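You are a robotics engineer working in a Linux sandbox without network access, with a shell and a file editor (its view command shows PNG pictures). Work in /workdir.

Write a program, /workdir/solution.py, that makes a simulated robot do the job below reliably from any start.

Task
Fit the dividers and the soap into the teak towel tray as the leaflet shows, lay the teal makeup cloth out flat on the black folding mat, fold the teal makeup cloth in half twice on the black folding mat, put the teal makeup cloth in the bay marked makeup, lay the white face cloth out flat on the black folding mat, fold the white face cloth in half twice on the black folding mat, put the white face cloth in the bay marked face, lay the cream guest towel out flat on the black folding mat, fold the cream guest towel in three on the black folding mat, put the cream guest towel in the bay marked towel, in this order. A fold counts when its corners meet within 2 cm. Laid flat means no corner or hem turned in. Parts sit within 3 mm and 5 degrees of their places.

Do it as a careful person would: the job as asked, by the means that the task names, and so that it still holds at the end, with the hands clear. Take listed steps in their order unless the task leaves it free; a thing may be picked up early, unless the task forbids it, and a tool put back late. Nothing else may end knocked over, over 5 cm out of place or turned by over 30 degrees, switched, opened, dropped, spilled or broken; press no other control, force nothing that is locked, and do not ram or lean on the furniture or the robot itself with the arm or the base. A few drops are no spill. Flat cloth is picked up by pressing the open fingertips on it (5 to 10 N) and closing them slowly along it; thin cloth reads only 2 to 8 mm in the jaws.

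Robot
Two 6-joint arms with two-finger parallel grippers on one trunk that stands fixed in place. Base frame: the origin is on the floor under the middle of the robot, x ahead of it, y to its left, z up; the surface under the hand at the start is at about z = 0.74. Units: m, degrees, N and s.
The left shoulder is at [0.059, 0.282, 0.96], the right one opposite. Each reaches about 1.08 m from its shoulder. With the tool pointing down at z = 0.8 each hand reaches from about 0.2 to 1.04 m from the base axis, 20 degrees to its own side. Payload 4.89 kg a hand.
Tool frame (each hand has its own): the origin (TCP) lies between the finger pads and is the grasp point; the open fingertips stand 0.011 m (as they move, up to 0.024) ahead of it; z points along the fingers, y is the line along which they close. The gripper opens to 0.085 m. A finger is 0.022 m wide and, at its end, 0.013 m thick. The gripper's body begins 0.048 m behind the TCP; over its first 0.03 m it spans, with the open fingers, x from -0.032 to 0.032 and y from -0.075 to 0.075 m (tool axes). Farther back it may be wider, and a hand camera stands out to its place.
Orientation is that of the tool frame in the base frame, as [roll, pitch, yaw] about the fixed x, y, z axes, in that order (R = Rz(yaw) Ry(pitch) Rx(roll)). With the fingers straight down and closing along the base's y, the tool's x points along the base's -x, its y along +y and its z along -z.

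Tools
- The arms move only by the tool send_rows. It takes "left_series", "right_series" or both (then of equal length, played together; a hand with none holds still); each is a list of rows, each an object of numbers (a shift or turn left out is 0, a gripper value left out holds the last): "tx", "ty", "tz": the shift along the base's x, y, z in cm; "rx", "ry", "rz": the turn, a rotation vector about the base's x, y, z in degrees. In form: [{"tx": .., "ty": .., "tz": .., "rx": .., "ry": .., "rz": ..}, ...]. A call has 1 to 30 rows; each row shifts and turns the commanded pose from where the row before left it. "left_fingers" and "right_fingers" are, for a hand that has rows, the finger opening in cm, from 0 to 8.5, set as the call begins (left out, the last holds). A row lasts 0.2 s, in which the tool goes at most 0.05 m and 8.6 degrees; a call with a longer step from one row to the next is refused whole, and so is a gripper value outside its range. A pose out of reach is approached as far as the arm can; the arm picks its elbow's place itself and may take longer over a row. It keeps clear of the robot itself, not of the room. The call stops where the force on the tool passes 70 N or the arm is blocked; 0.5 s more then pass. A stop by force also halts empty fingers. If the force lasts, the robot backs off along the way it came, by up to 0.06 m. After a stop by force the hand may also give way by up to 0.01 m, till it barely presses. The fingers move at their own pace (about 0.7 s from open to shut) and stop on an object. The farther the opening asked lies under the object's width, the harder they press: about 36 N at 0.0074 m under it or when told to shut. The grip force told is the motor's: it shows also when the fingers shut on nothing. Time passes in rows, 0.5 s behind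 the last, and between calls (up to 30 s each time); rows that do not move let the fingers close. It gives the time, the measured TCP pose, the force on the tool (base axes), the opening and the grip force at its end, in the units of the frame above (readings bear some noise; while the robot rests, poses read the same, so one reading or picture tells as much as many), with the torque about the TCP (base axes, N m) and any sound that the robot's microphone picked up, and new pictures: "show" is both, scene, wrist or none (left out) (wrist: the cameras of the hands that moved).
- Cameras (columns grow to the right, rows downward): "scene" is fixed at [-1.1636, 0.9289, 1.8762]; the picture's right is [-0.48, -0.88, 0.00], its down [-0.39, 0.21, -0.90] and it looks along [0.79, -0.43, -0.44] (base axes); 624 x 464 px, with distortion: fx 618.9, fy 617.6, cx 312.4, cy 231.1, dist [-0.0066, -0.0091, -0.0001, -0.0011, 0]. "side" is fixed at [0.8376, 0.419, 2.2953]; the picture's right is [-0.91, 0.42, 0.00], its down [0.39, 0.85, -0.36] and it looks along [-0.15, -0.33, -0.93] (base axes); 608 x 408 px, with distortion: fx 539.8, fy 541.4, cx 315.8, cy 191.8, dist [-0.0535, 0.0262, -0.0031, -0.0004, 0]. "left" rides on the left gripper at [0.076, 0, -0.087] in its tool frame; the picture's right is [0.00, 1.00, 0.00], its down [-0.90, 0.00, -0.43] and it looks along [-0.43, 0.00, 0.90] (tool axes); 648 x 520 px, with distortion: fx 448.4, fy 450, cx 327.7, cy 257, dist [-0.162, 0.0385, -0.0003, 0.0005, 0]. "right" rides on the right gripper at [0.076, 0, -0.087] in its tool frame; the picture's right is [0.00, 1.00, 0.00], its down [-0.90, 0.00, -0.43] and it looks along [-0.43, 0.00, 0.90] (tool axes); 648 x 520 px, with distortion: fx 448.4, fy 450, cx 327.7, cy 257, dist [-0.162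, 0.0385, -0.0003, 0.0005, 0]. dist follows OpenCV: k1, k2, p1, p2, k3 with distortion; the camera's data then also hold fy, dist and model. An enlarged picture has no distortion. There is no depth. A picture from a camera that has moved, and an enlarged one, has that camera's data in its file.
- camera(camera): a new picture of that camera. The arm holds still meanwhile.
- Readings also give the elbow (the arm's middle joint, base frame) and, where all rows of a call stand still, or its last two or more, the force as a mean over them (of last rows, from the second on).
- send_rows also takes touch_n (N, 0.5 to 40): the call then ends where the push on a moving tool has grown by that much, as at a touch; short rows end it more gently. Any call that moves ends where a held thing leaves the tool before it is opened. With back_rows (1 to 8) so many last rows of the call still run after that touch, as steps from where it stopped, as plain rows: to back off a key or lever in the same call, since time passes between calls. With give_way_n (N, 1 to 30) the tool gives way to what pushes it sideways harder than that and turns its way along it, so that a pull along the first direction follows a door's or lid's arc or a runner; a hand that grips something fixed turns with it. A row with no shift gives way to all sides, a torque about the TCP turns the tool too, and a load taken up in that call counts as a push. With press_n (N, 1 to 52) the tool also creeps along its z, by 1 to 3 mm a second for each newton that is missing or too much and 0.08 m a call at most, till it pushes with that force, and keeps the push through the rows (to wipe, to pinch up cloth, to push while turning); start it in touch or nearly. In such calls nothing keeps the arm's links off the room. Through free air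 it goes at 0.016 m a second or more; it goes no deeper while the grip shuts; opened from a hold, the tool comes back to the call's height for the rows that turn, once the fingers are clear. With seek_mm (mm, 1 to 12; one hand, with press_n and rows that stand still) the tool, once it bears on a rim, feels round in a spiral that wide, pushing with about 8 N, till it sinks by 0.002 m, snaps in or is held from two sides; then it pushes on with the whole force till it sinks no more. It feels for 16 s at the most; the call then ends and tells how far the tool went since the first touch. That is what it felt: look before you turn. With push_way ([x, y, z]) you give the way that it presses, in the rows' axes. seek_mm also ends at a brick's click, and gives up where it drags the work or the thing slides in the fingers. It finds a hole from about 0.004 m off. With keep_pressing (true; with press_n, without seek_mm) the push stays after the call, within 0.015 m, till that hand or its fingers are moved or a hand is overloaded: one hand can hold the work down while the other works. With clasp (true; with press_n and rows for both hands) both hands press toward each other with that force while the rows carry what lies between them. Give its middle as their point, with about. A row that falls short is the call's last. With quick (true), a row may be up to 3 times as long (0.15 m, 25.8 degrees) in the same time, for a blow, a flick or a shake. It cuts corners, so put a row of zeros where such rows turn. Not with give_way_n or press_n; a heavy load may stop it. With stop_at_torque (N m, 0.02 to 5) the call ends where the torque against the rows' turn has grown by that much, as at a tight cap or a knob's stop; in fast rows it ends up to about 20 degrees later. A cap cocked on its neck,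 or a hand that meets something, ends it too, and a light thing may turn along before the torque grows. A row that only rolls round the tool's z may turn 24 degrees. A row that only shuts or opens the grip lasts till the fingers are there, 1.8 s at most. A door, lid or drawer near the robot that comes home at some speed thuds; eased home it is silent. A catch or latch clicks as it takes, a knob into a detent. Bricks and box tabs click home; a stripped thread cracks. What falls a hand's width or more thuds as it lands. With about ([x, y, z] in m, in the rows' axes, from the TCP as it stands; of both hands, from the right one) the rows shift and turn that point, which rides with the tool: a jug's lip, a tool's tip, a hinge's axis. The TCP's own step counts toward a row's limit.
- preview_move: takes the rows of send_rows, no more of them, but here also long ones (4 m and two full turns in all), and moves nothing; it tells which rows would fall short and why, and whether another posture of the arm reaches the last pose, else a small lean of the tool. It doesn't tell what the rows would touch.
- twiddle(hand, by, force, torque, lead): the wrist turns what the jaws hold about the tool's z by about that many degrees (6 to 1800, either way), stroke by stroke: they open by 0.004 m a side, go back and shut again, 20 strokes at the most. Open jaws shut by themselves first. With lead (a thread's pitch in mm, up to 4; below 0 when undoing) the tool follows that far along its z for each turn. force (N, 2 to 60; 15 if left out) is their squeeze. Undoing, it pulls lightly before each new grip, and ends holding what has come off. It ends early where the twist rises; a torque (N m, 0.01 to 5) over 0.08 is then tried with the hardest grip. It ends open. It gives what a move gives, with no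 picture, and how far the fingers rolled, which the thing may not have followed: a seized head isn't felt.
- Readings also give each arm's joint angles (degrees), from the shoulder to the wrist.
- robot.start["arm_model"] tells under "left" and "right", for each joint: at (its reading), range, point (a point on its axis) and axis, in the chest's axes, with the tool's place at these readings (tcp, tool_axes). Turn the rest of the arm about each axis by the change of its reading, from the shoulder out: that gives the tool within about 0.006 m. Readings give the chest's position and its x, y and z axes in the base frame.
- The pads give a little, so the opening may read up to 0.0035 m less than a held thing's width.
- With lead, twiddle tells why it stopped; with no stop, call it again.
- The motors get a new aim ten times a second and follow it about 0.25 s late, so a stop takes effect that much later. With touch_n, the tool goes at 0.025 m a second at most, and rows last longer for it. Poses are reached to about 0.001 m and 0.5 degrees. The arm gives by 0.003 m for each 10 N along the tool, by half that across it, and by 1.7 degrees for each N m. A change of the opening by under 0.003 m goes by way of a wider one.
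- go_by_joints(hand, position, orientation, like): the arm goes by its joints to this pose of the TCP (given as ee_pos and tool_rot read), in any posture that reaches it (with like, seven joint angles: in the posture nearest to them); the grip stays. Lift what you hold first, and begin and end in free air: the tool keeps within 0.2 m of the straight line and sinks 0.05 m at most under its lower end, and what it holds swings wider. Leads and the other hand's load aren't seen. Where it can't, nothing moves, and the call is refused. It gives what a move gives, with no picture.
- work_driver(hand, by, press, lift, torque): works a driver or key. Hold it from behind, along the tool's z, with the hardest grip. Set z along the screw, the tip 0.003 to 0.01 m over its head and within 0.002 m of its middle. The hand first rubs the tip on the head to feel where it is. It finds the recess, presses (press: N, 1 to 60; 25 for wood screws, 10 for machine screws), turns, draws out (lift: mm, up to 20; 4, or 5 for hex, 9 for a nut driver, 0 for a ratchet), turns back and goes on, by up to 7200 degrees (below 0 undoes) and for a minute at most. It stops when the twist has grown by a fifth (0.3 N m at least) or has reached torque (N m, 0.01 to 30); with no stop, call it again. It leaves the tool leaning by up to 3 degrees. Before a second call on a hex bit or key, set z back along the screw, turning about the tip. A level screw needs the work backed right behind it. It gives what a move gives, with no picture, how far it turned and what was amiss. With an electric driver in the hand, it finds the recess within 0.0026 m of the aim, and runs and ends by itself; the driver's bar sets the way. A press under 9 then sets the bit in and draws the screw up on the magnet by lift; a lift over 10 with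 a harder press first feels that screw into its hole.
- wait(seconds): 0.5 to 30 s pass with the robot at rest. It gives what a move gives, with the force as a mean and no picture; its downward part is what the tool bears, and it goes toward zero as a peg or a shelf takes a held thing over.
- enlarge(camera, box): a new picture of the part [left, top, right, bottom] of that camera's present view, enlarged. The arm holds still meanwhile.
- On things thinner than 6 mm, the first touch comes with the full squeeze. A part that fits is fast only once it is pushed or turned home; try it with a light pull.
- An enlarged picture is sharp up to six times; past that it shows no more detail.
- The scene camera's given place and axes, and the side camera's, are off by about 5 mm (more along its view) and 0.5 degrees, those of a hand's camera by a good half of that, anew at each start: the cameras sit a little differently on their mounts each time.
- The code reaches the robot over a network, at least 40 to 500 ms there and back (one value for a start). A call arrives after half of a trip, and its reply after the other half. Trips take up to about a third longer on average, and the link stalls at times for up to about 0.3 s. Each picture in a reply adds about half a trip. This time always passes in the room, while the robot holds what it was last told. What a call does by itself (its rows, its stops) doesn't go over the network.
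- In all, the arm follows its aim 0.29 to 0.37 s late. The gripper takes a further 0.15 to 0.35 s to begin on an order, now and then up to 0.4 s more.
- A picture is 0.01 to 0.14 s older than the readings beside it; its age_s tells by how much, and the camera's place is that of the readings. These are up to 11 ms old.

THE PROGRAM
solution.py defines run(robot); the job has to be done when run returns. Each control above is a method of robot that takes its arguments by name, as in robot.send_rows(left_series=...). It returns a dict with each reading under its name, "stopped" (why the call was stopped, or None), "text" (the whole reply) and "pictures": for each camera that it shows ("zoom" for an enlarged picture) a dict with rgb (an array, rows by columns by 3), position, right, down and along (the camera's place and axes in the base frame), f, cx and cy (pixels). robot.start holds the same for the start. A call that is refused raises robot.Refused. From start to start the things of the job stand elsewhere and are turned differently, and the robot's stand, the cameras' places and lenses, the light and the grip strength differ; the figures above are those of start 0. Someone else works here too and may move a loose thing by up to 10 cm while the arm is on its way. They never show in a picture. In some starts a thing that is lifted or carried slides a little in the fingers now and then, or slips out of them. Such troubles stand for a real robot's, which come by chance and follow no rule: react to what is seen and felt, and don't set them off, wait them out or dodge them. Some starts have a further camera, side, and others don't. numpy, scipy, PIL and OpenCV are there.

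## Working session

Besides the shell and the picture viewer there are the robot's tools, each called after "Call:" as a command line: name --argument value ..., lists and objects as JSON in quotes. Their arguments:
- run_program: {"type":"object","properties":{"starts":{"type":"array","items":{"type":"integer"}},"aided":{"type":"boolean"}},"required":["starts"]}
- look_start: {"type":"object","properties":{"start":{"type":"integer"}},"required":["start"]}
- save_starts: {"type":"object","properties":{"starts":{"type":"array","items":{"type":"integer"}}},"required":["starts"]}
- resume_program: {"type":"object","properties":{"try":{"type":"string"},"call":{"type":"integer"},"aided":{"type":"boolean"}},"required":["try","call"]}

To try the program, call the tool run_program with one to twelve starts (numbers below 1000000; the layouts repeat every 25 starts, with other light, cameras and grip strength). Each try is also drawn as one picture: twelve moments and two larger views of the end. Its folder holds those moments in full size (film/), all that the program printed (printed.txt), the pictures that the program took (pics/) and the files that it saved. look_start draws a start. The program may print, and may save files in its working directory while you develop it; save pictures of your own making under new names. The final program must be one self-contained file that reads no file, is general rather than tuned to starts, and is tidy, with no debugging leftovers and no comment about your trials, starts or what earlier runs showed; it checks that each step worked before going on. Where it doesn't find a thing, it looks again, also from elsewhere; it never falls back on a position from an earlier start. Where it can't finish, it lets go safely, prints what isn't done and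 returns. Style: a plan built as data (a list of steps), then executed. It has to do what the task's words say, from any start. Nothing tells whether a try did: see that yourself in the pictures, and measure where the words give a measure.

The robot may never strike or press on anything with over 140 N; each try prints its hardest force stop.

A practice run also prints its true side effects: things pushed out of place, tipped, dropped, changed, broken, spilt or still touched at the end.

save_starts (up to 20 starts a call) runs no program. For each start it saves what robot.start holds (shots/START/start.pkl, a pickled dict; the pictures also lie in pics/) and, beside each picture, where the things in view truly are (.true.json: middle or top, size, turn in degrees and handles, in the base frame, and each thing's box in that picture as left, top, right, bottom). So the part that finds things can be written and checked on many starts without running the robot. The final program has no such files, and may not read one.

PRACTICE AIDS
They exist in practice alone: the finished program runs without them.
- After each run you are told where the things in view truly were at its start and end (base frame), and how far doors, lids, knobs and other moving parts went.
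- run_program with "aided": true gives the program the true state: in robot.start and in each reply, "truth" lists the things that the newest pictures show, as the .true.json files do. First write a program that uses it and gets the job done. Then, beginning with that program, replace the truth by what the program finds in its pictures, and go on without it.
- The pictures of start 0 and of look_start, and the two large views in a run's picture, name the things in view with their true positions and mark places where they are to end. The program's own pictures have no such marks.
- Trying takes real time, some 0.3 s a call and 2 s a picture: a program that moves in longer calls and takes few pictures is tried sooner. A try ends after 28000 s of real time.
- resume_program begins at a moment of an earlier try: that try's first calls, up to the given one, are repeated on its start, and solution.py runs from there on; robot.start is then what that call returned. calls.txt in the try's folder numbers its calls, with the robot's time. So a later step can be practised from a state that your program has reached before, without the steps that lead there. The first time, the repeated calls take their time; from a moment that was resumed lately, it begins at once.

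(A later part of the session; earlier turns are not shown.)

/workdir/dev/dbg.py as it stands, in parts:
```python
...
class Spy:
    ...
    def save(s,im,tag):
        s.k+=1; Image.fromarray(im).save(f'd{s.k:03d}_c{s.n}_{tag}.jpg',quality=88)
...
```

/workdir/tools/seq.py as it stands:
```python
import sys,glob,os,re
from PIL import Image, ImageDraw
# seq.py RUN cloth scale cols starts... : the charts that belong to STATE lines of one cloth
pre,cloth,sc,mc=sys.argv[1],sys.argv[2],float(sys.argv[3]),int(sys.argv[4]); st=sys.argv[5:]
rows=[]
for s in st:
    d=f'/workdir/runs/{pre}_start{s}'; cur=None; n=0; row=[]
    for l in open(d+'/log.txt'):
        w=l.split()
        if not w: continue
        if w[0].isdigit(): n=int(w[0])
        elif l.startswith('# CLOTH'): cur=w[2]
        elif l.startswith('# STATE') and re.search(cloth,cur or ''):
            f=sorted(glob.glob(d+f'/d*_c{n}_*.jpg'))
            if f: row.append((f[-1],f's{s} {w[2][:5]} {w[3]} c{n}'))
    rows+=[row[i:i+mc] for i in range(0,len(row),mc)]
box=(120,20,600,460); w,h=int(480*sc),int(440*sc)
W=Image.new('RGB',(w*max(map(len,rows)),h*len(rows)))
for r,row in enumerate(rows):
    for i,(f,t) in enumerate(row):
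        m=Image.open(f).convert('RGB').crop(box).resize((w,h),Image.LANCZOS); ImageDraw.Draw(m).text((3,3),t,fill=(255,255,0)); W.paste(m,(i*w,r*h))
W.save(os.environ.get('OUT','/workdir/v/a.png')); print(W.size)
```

View /workdir/v/a.png

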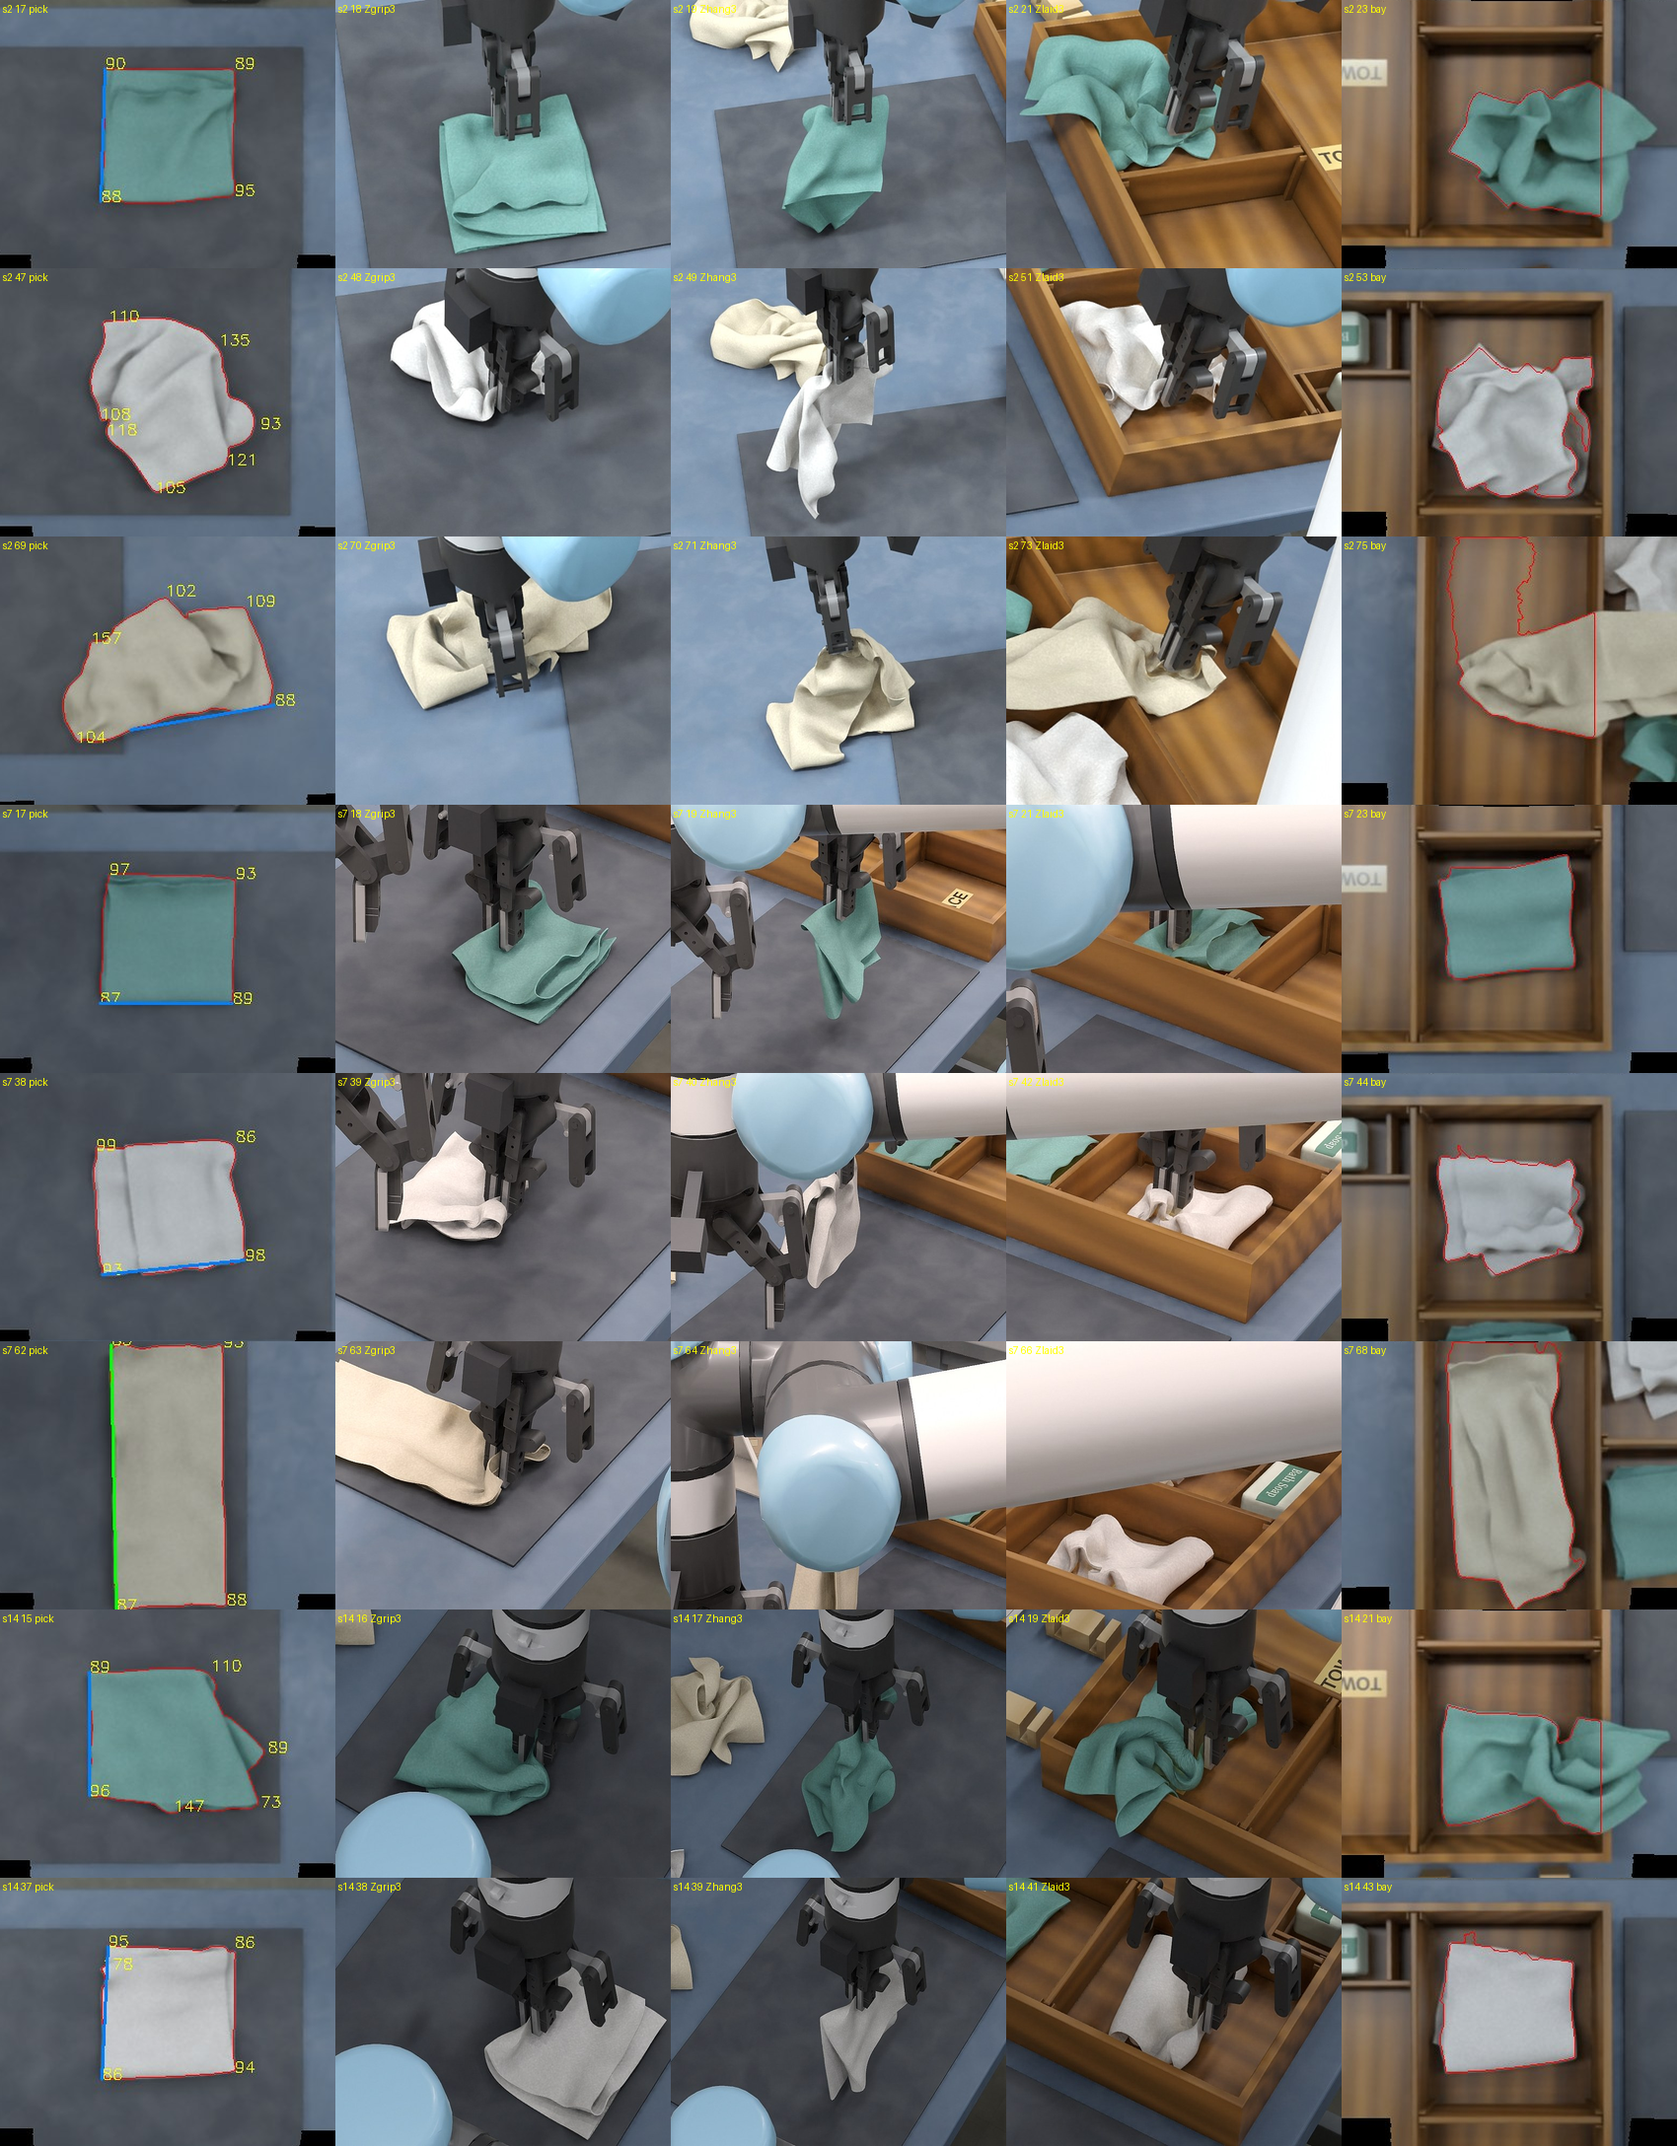

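```bash
cd /workdir; cat > /tmp/z.py <<'EOF'
import glob,sys,numpy as np
from PIL import Image, ImageDraw, ImageOps
items=[(3,331),(3,343),(3,355),(14,412),(7,380),(7,391),(15,432),(7,402)]
W=Image.new('RGB',(1600,1280))
for i,(s,c) in enumerate(items[:8]):
    f=sorted(glob.glob(f'/workdir/runs/017_start{s}/d*_c{c}_*.jpg'))[-1]
    m=Image.open(f).convert('RGB').crop((160,80,560,240)).resize((800,320),Image.LANCZOS)
    a=np.array(m).astype(float); a=np.clip((a-120)*2.6+30,0,255); m=Image.fromarray(a.astype(np.uint8))
    ImageDraw.Draw(m).text((3,3),f's{s} c{c}',fill=(255,255,0)); W.paste(m,((i%2)*800,(i//2)*320))
W.save('/workdir/v/a.png')
EOF
python /tmp/z.py; grep -E '^# (spread|STATE)' runs/017_start3/log.txt | tail -14 | cut -c1-120; ls runs/017_start3/pics | head -5;  ls runs/017_start3/pics | wc -l
```

```text
# STATE whole 0.915 [229.4   309.285 245.113 306.188] [373.823 402.622] [15.941 13.39   0.     0.   ] [-1.143  4.377]
# spread [ 0.74  -0.107] [0.703 0.178] 0.288 False 98 {'right': 0, 'left': -180} [-0.998 -0.056] {'second': 'middle', 'w
# STATE part 0.957 [227.392 316.378 245.625 315.12 ] [399.305 389.431] [0.988 0.    0.    3.588] [-40.095  15.99 ]
# spread [ 0.688 -0.102] [0.661 0.213] 0.316 True 95 {'right': 0, 'left': -180} [-1. -0.] {'second': 'middle', 'w2': 0.0
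# STATE whole 0.967 [243.289 312.91  242.11  315.127] [394.054 399.675] [4.217 8.215 0.    0.239] [-5.111 -5.44 ]
# spread [ 0.7   -0.142] [0.721 0.174] 0.317 True 86 {'right': 0, 'left': -180} [-1. -0.] {'second': 'middle', 'w2': 0.0
# STATE whole 0.961 [244.541 313.552 239.292 315.047] [405.977 387.019] [1.042 8.767 0.    0.   ] [ 8.763 -5.467]
# spread [ 0.709 -0.144] [0.743 0.174] 0.319 True 84 {'right': 0, 'left': -180} [-1. -0.] {'second': 'middle', 'w2': 0.0
# STATE whole 0.948 [247.351 312.092 236.79  315.644] [395.75  396.916] [ 2.317 15.105  0.     1.049] [-11.672  -9.809]
# spread [ 0.685 -0.149] [0.723 0.165] 0.316 True 83 {'right': 0, 'left': -180} [-1. -0.] {'second': 'middle', 'w2': 0.0
# STATE whole 0.946 [243.735 309.102 220.141 317.495] [390.149 389.067] [2.079 1.621 0.    0.   ] [ 7.766 -2.36 ]
# spread [0.728 0.185] [0.482 0.18 ] 0.246 True 181 {'right': 0, 'left': -180} [-1. -0.] {'second': 'middle', 'w2': 0.05
# STATE whole 0.976 [310.078 240.013 317.569 237.288] [402.076 386.244] [0.    1.201 1.827 0.   ] [12.903 -0.251]
# spread [ 0.442 -0.087] [ 0.764 -0.091] 0.323 True 179 {'right': 0, 'left': -180} [1. 0.] {'second': 'middle', 'w2': 0.
000_left.json
000_left.png
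000_right.json
000_right.png
000_scene.json
156
```

View /workdir/v/a.png

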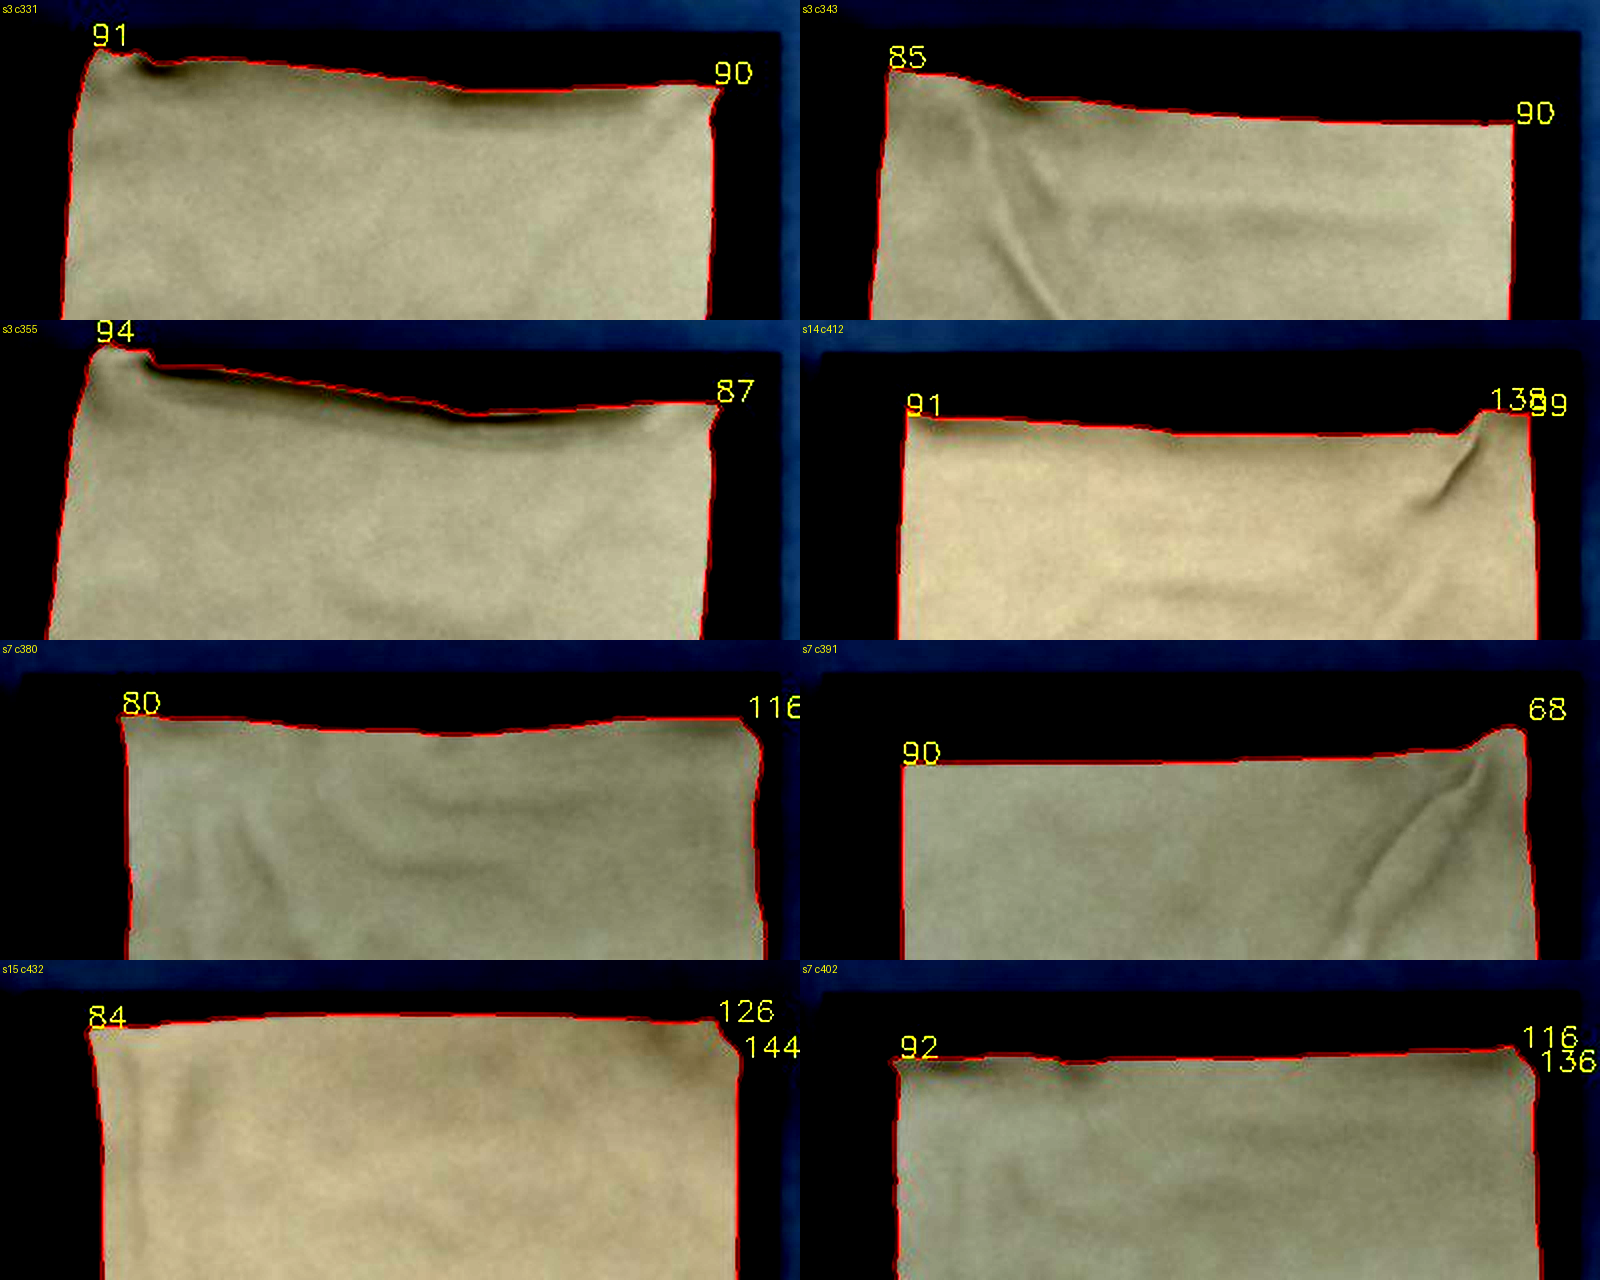

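```bash
cd /workdir; grep -n -A22 'def release' dev/old_p5*.txt | cut -c1-170 | head -70; cat > tools/hems.py <<'EOF'
import sys,glob,os,re,numpy as np,cv2
from PIL import Image, ImageDraw
# hems.py RUN key : released hems of 'whole' results, grouped by the variant key
pre,key=sys.argv[1],sys.argv[2]; items=[]
for d in glob.glob(f'/workdir/runs/{pre}_start*'):
    n=0; fw=None
    for l in open(d+'/log.txt'):
        w=l.split()
        if not w: continue
        if w[0].isdigit(): n=int(w[0])
        elif l.startswith('# CLOTH'): cur=w[2]
        elif l.startswith('# spread'):
            fw=float(re.search(r"\} \[ *([-\d.]+)",l).group(1)); m=re.search(rf"'{key}': '?([\w.]+)",l); rel=m.group(1) if m else '?'
        elif l.startswith('# STATE whole') and float(w[3])>float(os.environ.get('MIN',0.9)):
            items.append((rel,cur,d.split('start')[-1],n,fw,sorted(glob.glob(d+f'/d*_c{n}_*.jpg'))[-1],w[3]))
items.sort(); C=5; w,h=380,100
W=Image.new('RGB',(w*C,h*((len(items)+C-1)//C)))
for i,(rel,cur,s,n,fw,f,a) in enumerate(items):
    im=np.array(Image.open(f).convert('RGB'))
    if fw>0: im=im[::-1,::-1]
    red=(im[...,0].astype(int)-im[...,1]>70); ys,xs=np.nonzero(red); top=ys.min(); cx=(xs.min()+xs.max())//2
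    g=im.astype(float); mid=np.median(g[top+60:top+120,cx-50:cx+50].reshape(-1,3),0); g=np.clip((g/mid-1)*330+170,0,255)
    m=Image.fromarray(g.astype(np.uint8)).crop((cx-190,top-22,cx+190,top+78))
    ImageDraw.Draw(m).text((100,85),f'{rel} {cur} s{s} c{n} {a}',fill=(255,0,255)); W.paste(m,((i%C)*w,(i//C)*h))
W.save('/workdir/v/a.png'); print(W.size)
EOF
python tools/hems.py 017 rel
```

```text
(1900, 1100)
```

View /workdir/v/a.png

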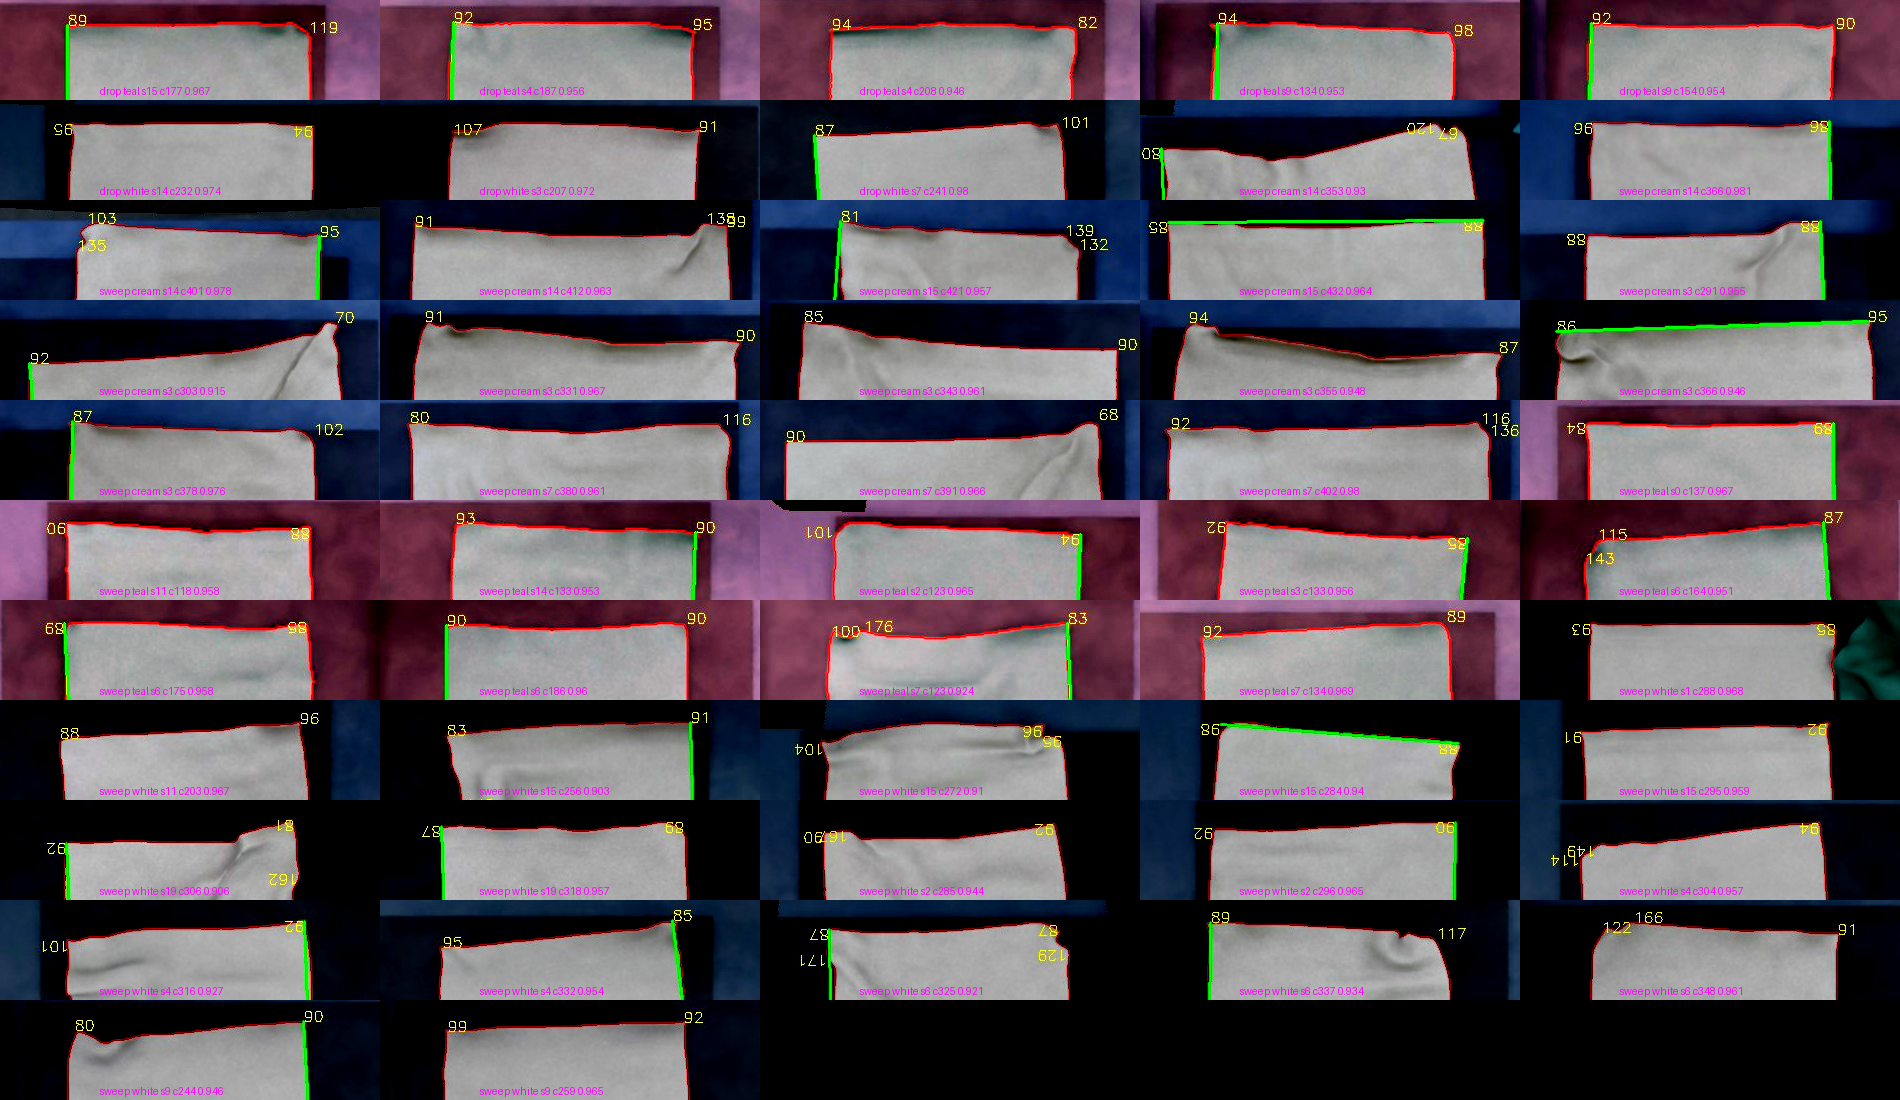

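```bash
cd /workdir; python tools/seq.py 017 white 0.42 9 0 6 2; mv v/a.png v/b.png; python tools/seq.py 017 teal 0.42 9 19 4 1; python -c "
from PIL import Image
a,b=Image.open('v/a.png'),Image.open('v/b.png'); W=Image.new('RGB',(a.width,a.height+b.height)); W.paste(a,(0,0)); W.paste(b,(0,a.height)); W.save('v/a.png'); print(W.size)"; grep -cE '^# no route' runs/017_start*/log.txt | tr '\n' ' '; grep -B2 -A1 -h 'measured one' runs/017_start{1,19}/log.txt | cut -c1-330
```

```text
(1809, 920)
(1809, 1104)
(1809, 2024)
runs/017_start0/log.txt:3 runs/017_start1/log.txt:32 runs/017_start11/log.txt:0 runs/017_start14/log.txt:4 runs/017_start15/log.txt:0 runs/017_start19/log.txt:2 runs/017_start2/log.txt:9 runs/017_start3/log.txt:2 runs/017_start4/log.txt:1 runs/017_start6/log.txt:0 runs/017_start7/log.txt:0 runs/017_start9/log.txt:0 126 t=237.3 (4) 3  L [0.6416,0.2418,0.7727] [180,0,100] F[-0.4,-0.5,1.6] w0.0056 g6.1 
# pinched 0.05 [('left', 0.0056, 6.1, 0)]
127 t=238.6 (3) 19  L [0.6301,0.2432,0.8477] [180,0,100] F[0.2,0.7,-1.1] w0.0001 g28.3 stopped in row 4 (left hand): the held thing left the tool; the commanded pose is now the measured one
# TROUBLE stopped in row 4 (left hand): the held thing left the tool; the commanded pose is now the measured one
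128 t=239.9 (1) 1 {'left_fingers': 1.51, 'right_fingers': 8.5} L [0.6301,0.2425,0.8484] [179,0,100] F[-0.4,0.4,0.1] w0.0148 g0.0 R [0.4454,-0.178,1.0435] [180,0,-120] F[0.4,0.1,0.3] w0.0851 g0.0 
--
278 t=610.7 (3) 1  L [0.7636,0.2138,0.7718] [178,0,21] F[-0.2,-0.3,0.3] w0.0437 g0.1 
279 t=612.3 (6) 4 {'press_n': 7} L [0.7635,0.2139,0.7657] [178,0,21] F[-2.4,-0.7,8.1] w0.0439 g1.4 
280 t=613.9 (7) 4 {'left_fingers': 0, 'press_n': 7} L [0.7644,0.213,0.7688] [178,0,21] F[1.0,-1.2,3.3] w0.0029 g44.1 stopped in row 1 (left hand): the held thing left the tool; the commanded pose is now the measured one
# TROUBLE stopped in row 1 (left hand): the held thing left the tool; the commanded pose is now the measured one
281 t=615.2 (5) 1 {'left_fingers': 1.79, 'right_fingers': 1.75} L [0.7644,0.2135,0.7685] [178,0,21] F[0.6,1.4,2.2] w0.0178 g0.1 R [0.5785,0.1437,0.7687] [-178,2,-159] F[-0.8,1.7,1.4] w0.0173 g0.0 
--
363 t=806.2 (7) 3 {'right_fingers': np.float64(2.77), 'press_n': 7} R [0.6282,0.0523,0.7683] [175,0,-91] F[4.6,-0.1,7.2] w0.0285 g1.1 
364 t=807.6 (7) 3 {'right_fingers': np.float64(1.93), 'press_n': 7} R [0.6229,0.0525,0.7687] [175,0,-91] F[1.5,-1.1,8.4] w0.0188 g0.7 
365 t=810.4 (15) 3 {'right_fingers': np.float64(1.1), 'press_n': 7} R [0.6192,0.0532,0.7698] [175,0,-91] F[-0.3,-0.5,2.6] w0.0104 g0.0 stopped in row 3 (right hand): the held thing left the tool; the commanded pose is now the measured one
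# TROUBLE stow stopped in row 3 (right hand): the held thing left the tool; the commanded pose is now the measured one
366 t=811.6 (5) 1 {'left_fingers': 8.5, 'right_fingers': 2.54} L [0.4473,0.5004,1.0439] [-180,0,120] F[-0.3,0.1,0.8] w0.0852 g0.0 R [0.6196,0.053,0.7691] [175,0,-91] F[1.0,0.1,0.9] w0.0256 g0.0 
```

View /workdir/v/a.png

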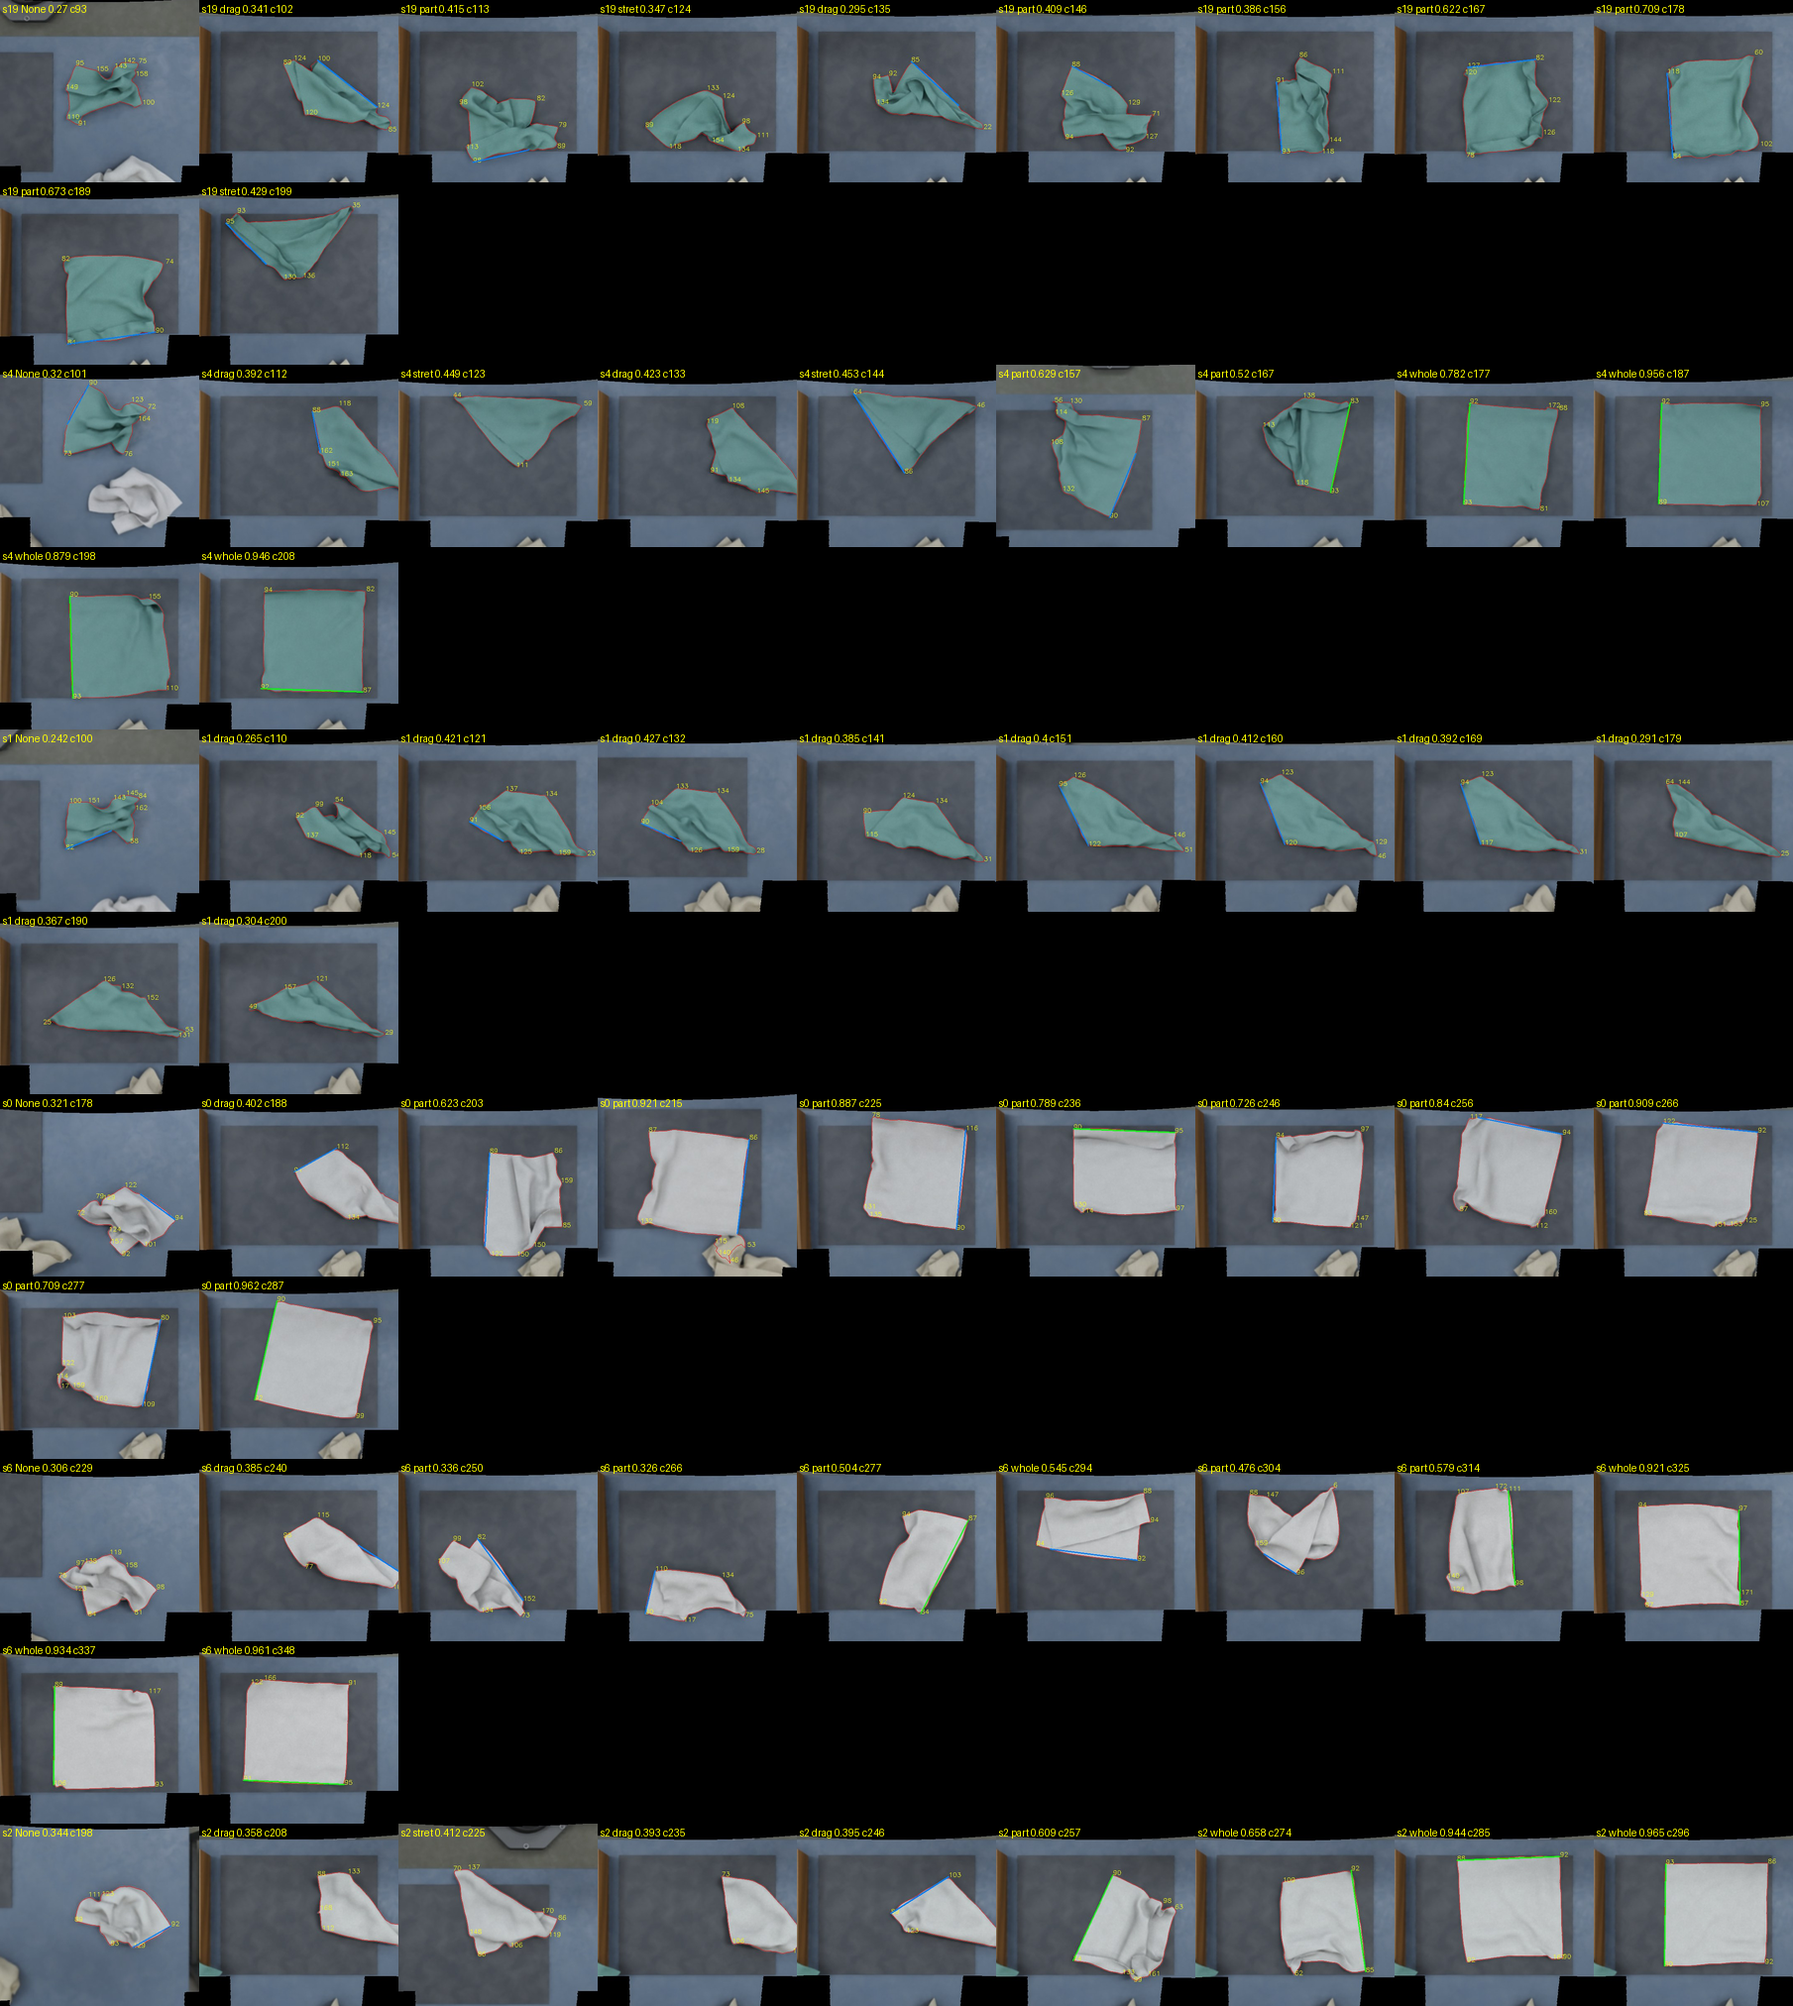

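```bash
cd /workdir; python tools/seq.py 017 cream 0.42 9 19 2 1; grep -E '^# (spread|STATE|no route|drag)' runs/017_start19/log.txt | tail -14 | cut -c1-110
```

```text
(1809, 1104)
# STATE part 0.541 [190.241 188.427 225.432 215.454] [293.718 283.933] [45.736  0.     6.691  0.   ] [52.221 3
# spread [0.6   0.002] [0.723 0.016] 0.124 False 6 {'right': 0, 'left': -180} [-0.991 -0.136] {'second': 'midd
# STATE part 0.496 [242.143 117.785 237.739 162.45 ] [287.951 265.529] [2.879 0.025 0.    9.186] [-49.794  -3.
# spread [ 0.48  -0.001] [0.721 0.013] 0.242 True 4 {'right': 0, 'left': -180} [-1. -0.] {'second': 'middle', 
# STATE whole 0.729 [241.657 235.958 233.373 235.726] [343.847 325.275] [1.975 2.807 0.591 1.662] [-32.298 -20
# spread [ 0.728 -0.06 ] [0.738 0.181] 0.242 True 89 {'right': 0, 'left': -180} [-1. -0.] {'second': 'middle',
# STATE whole 0.689 [229.832 232.619 232.613 238.304] [324.053 335.831] [4.198 1.237 0.    8.61 ] [-26.178 -26
# spread [ 0.73  -0.077] [0.736 0.171] 0.249 True 88 {'right': 0, 'left': -180} [-1. -0.] {'second': 'middle',
# STATE whole 0.731 [240.463 241.213 228.971 242.993] [348.782 325.112] [0.375 3.493 2.1   0.056] [-35.907 -17
# spread [0.733 0.189] [0.495 0.184] 0.238 True 182 {'right': 0, 'left': -180} [-1. -0.] {'second': 'middle', 
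# STATE whole 0.646 [199.611 247.524 211.784 240.287] [326.435 311.368] [6.942 0.    2.917 0.   ] [-23.63   -7
# spread [ 0.733 -0.043] [0.725 0.194] 0.237 True 92 {'right': 0, 'left': -180} [-1. -0.] {'second': 'middle',
# STATE whole 0.719 [231.969 243.429 233.32  246.253] [336.535 338.94 ] [1.885 3.555 2.835 2.52 ] [-32.405 -26
# drag_out [0.506 0.186] 85.51238250783881
```

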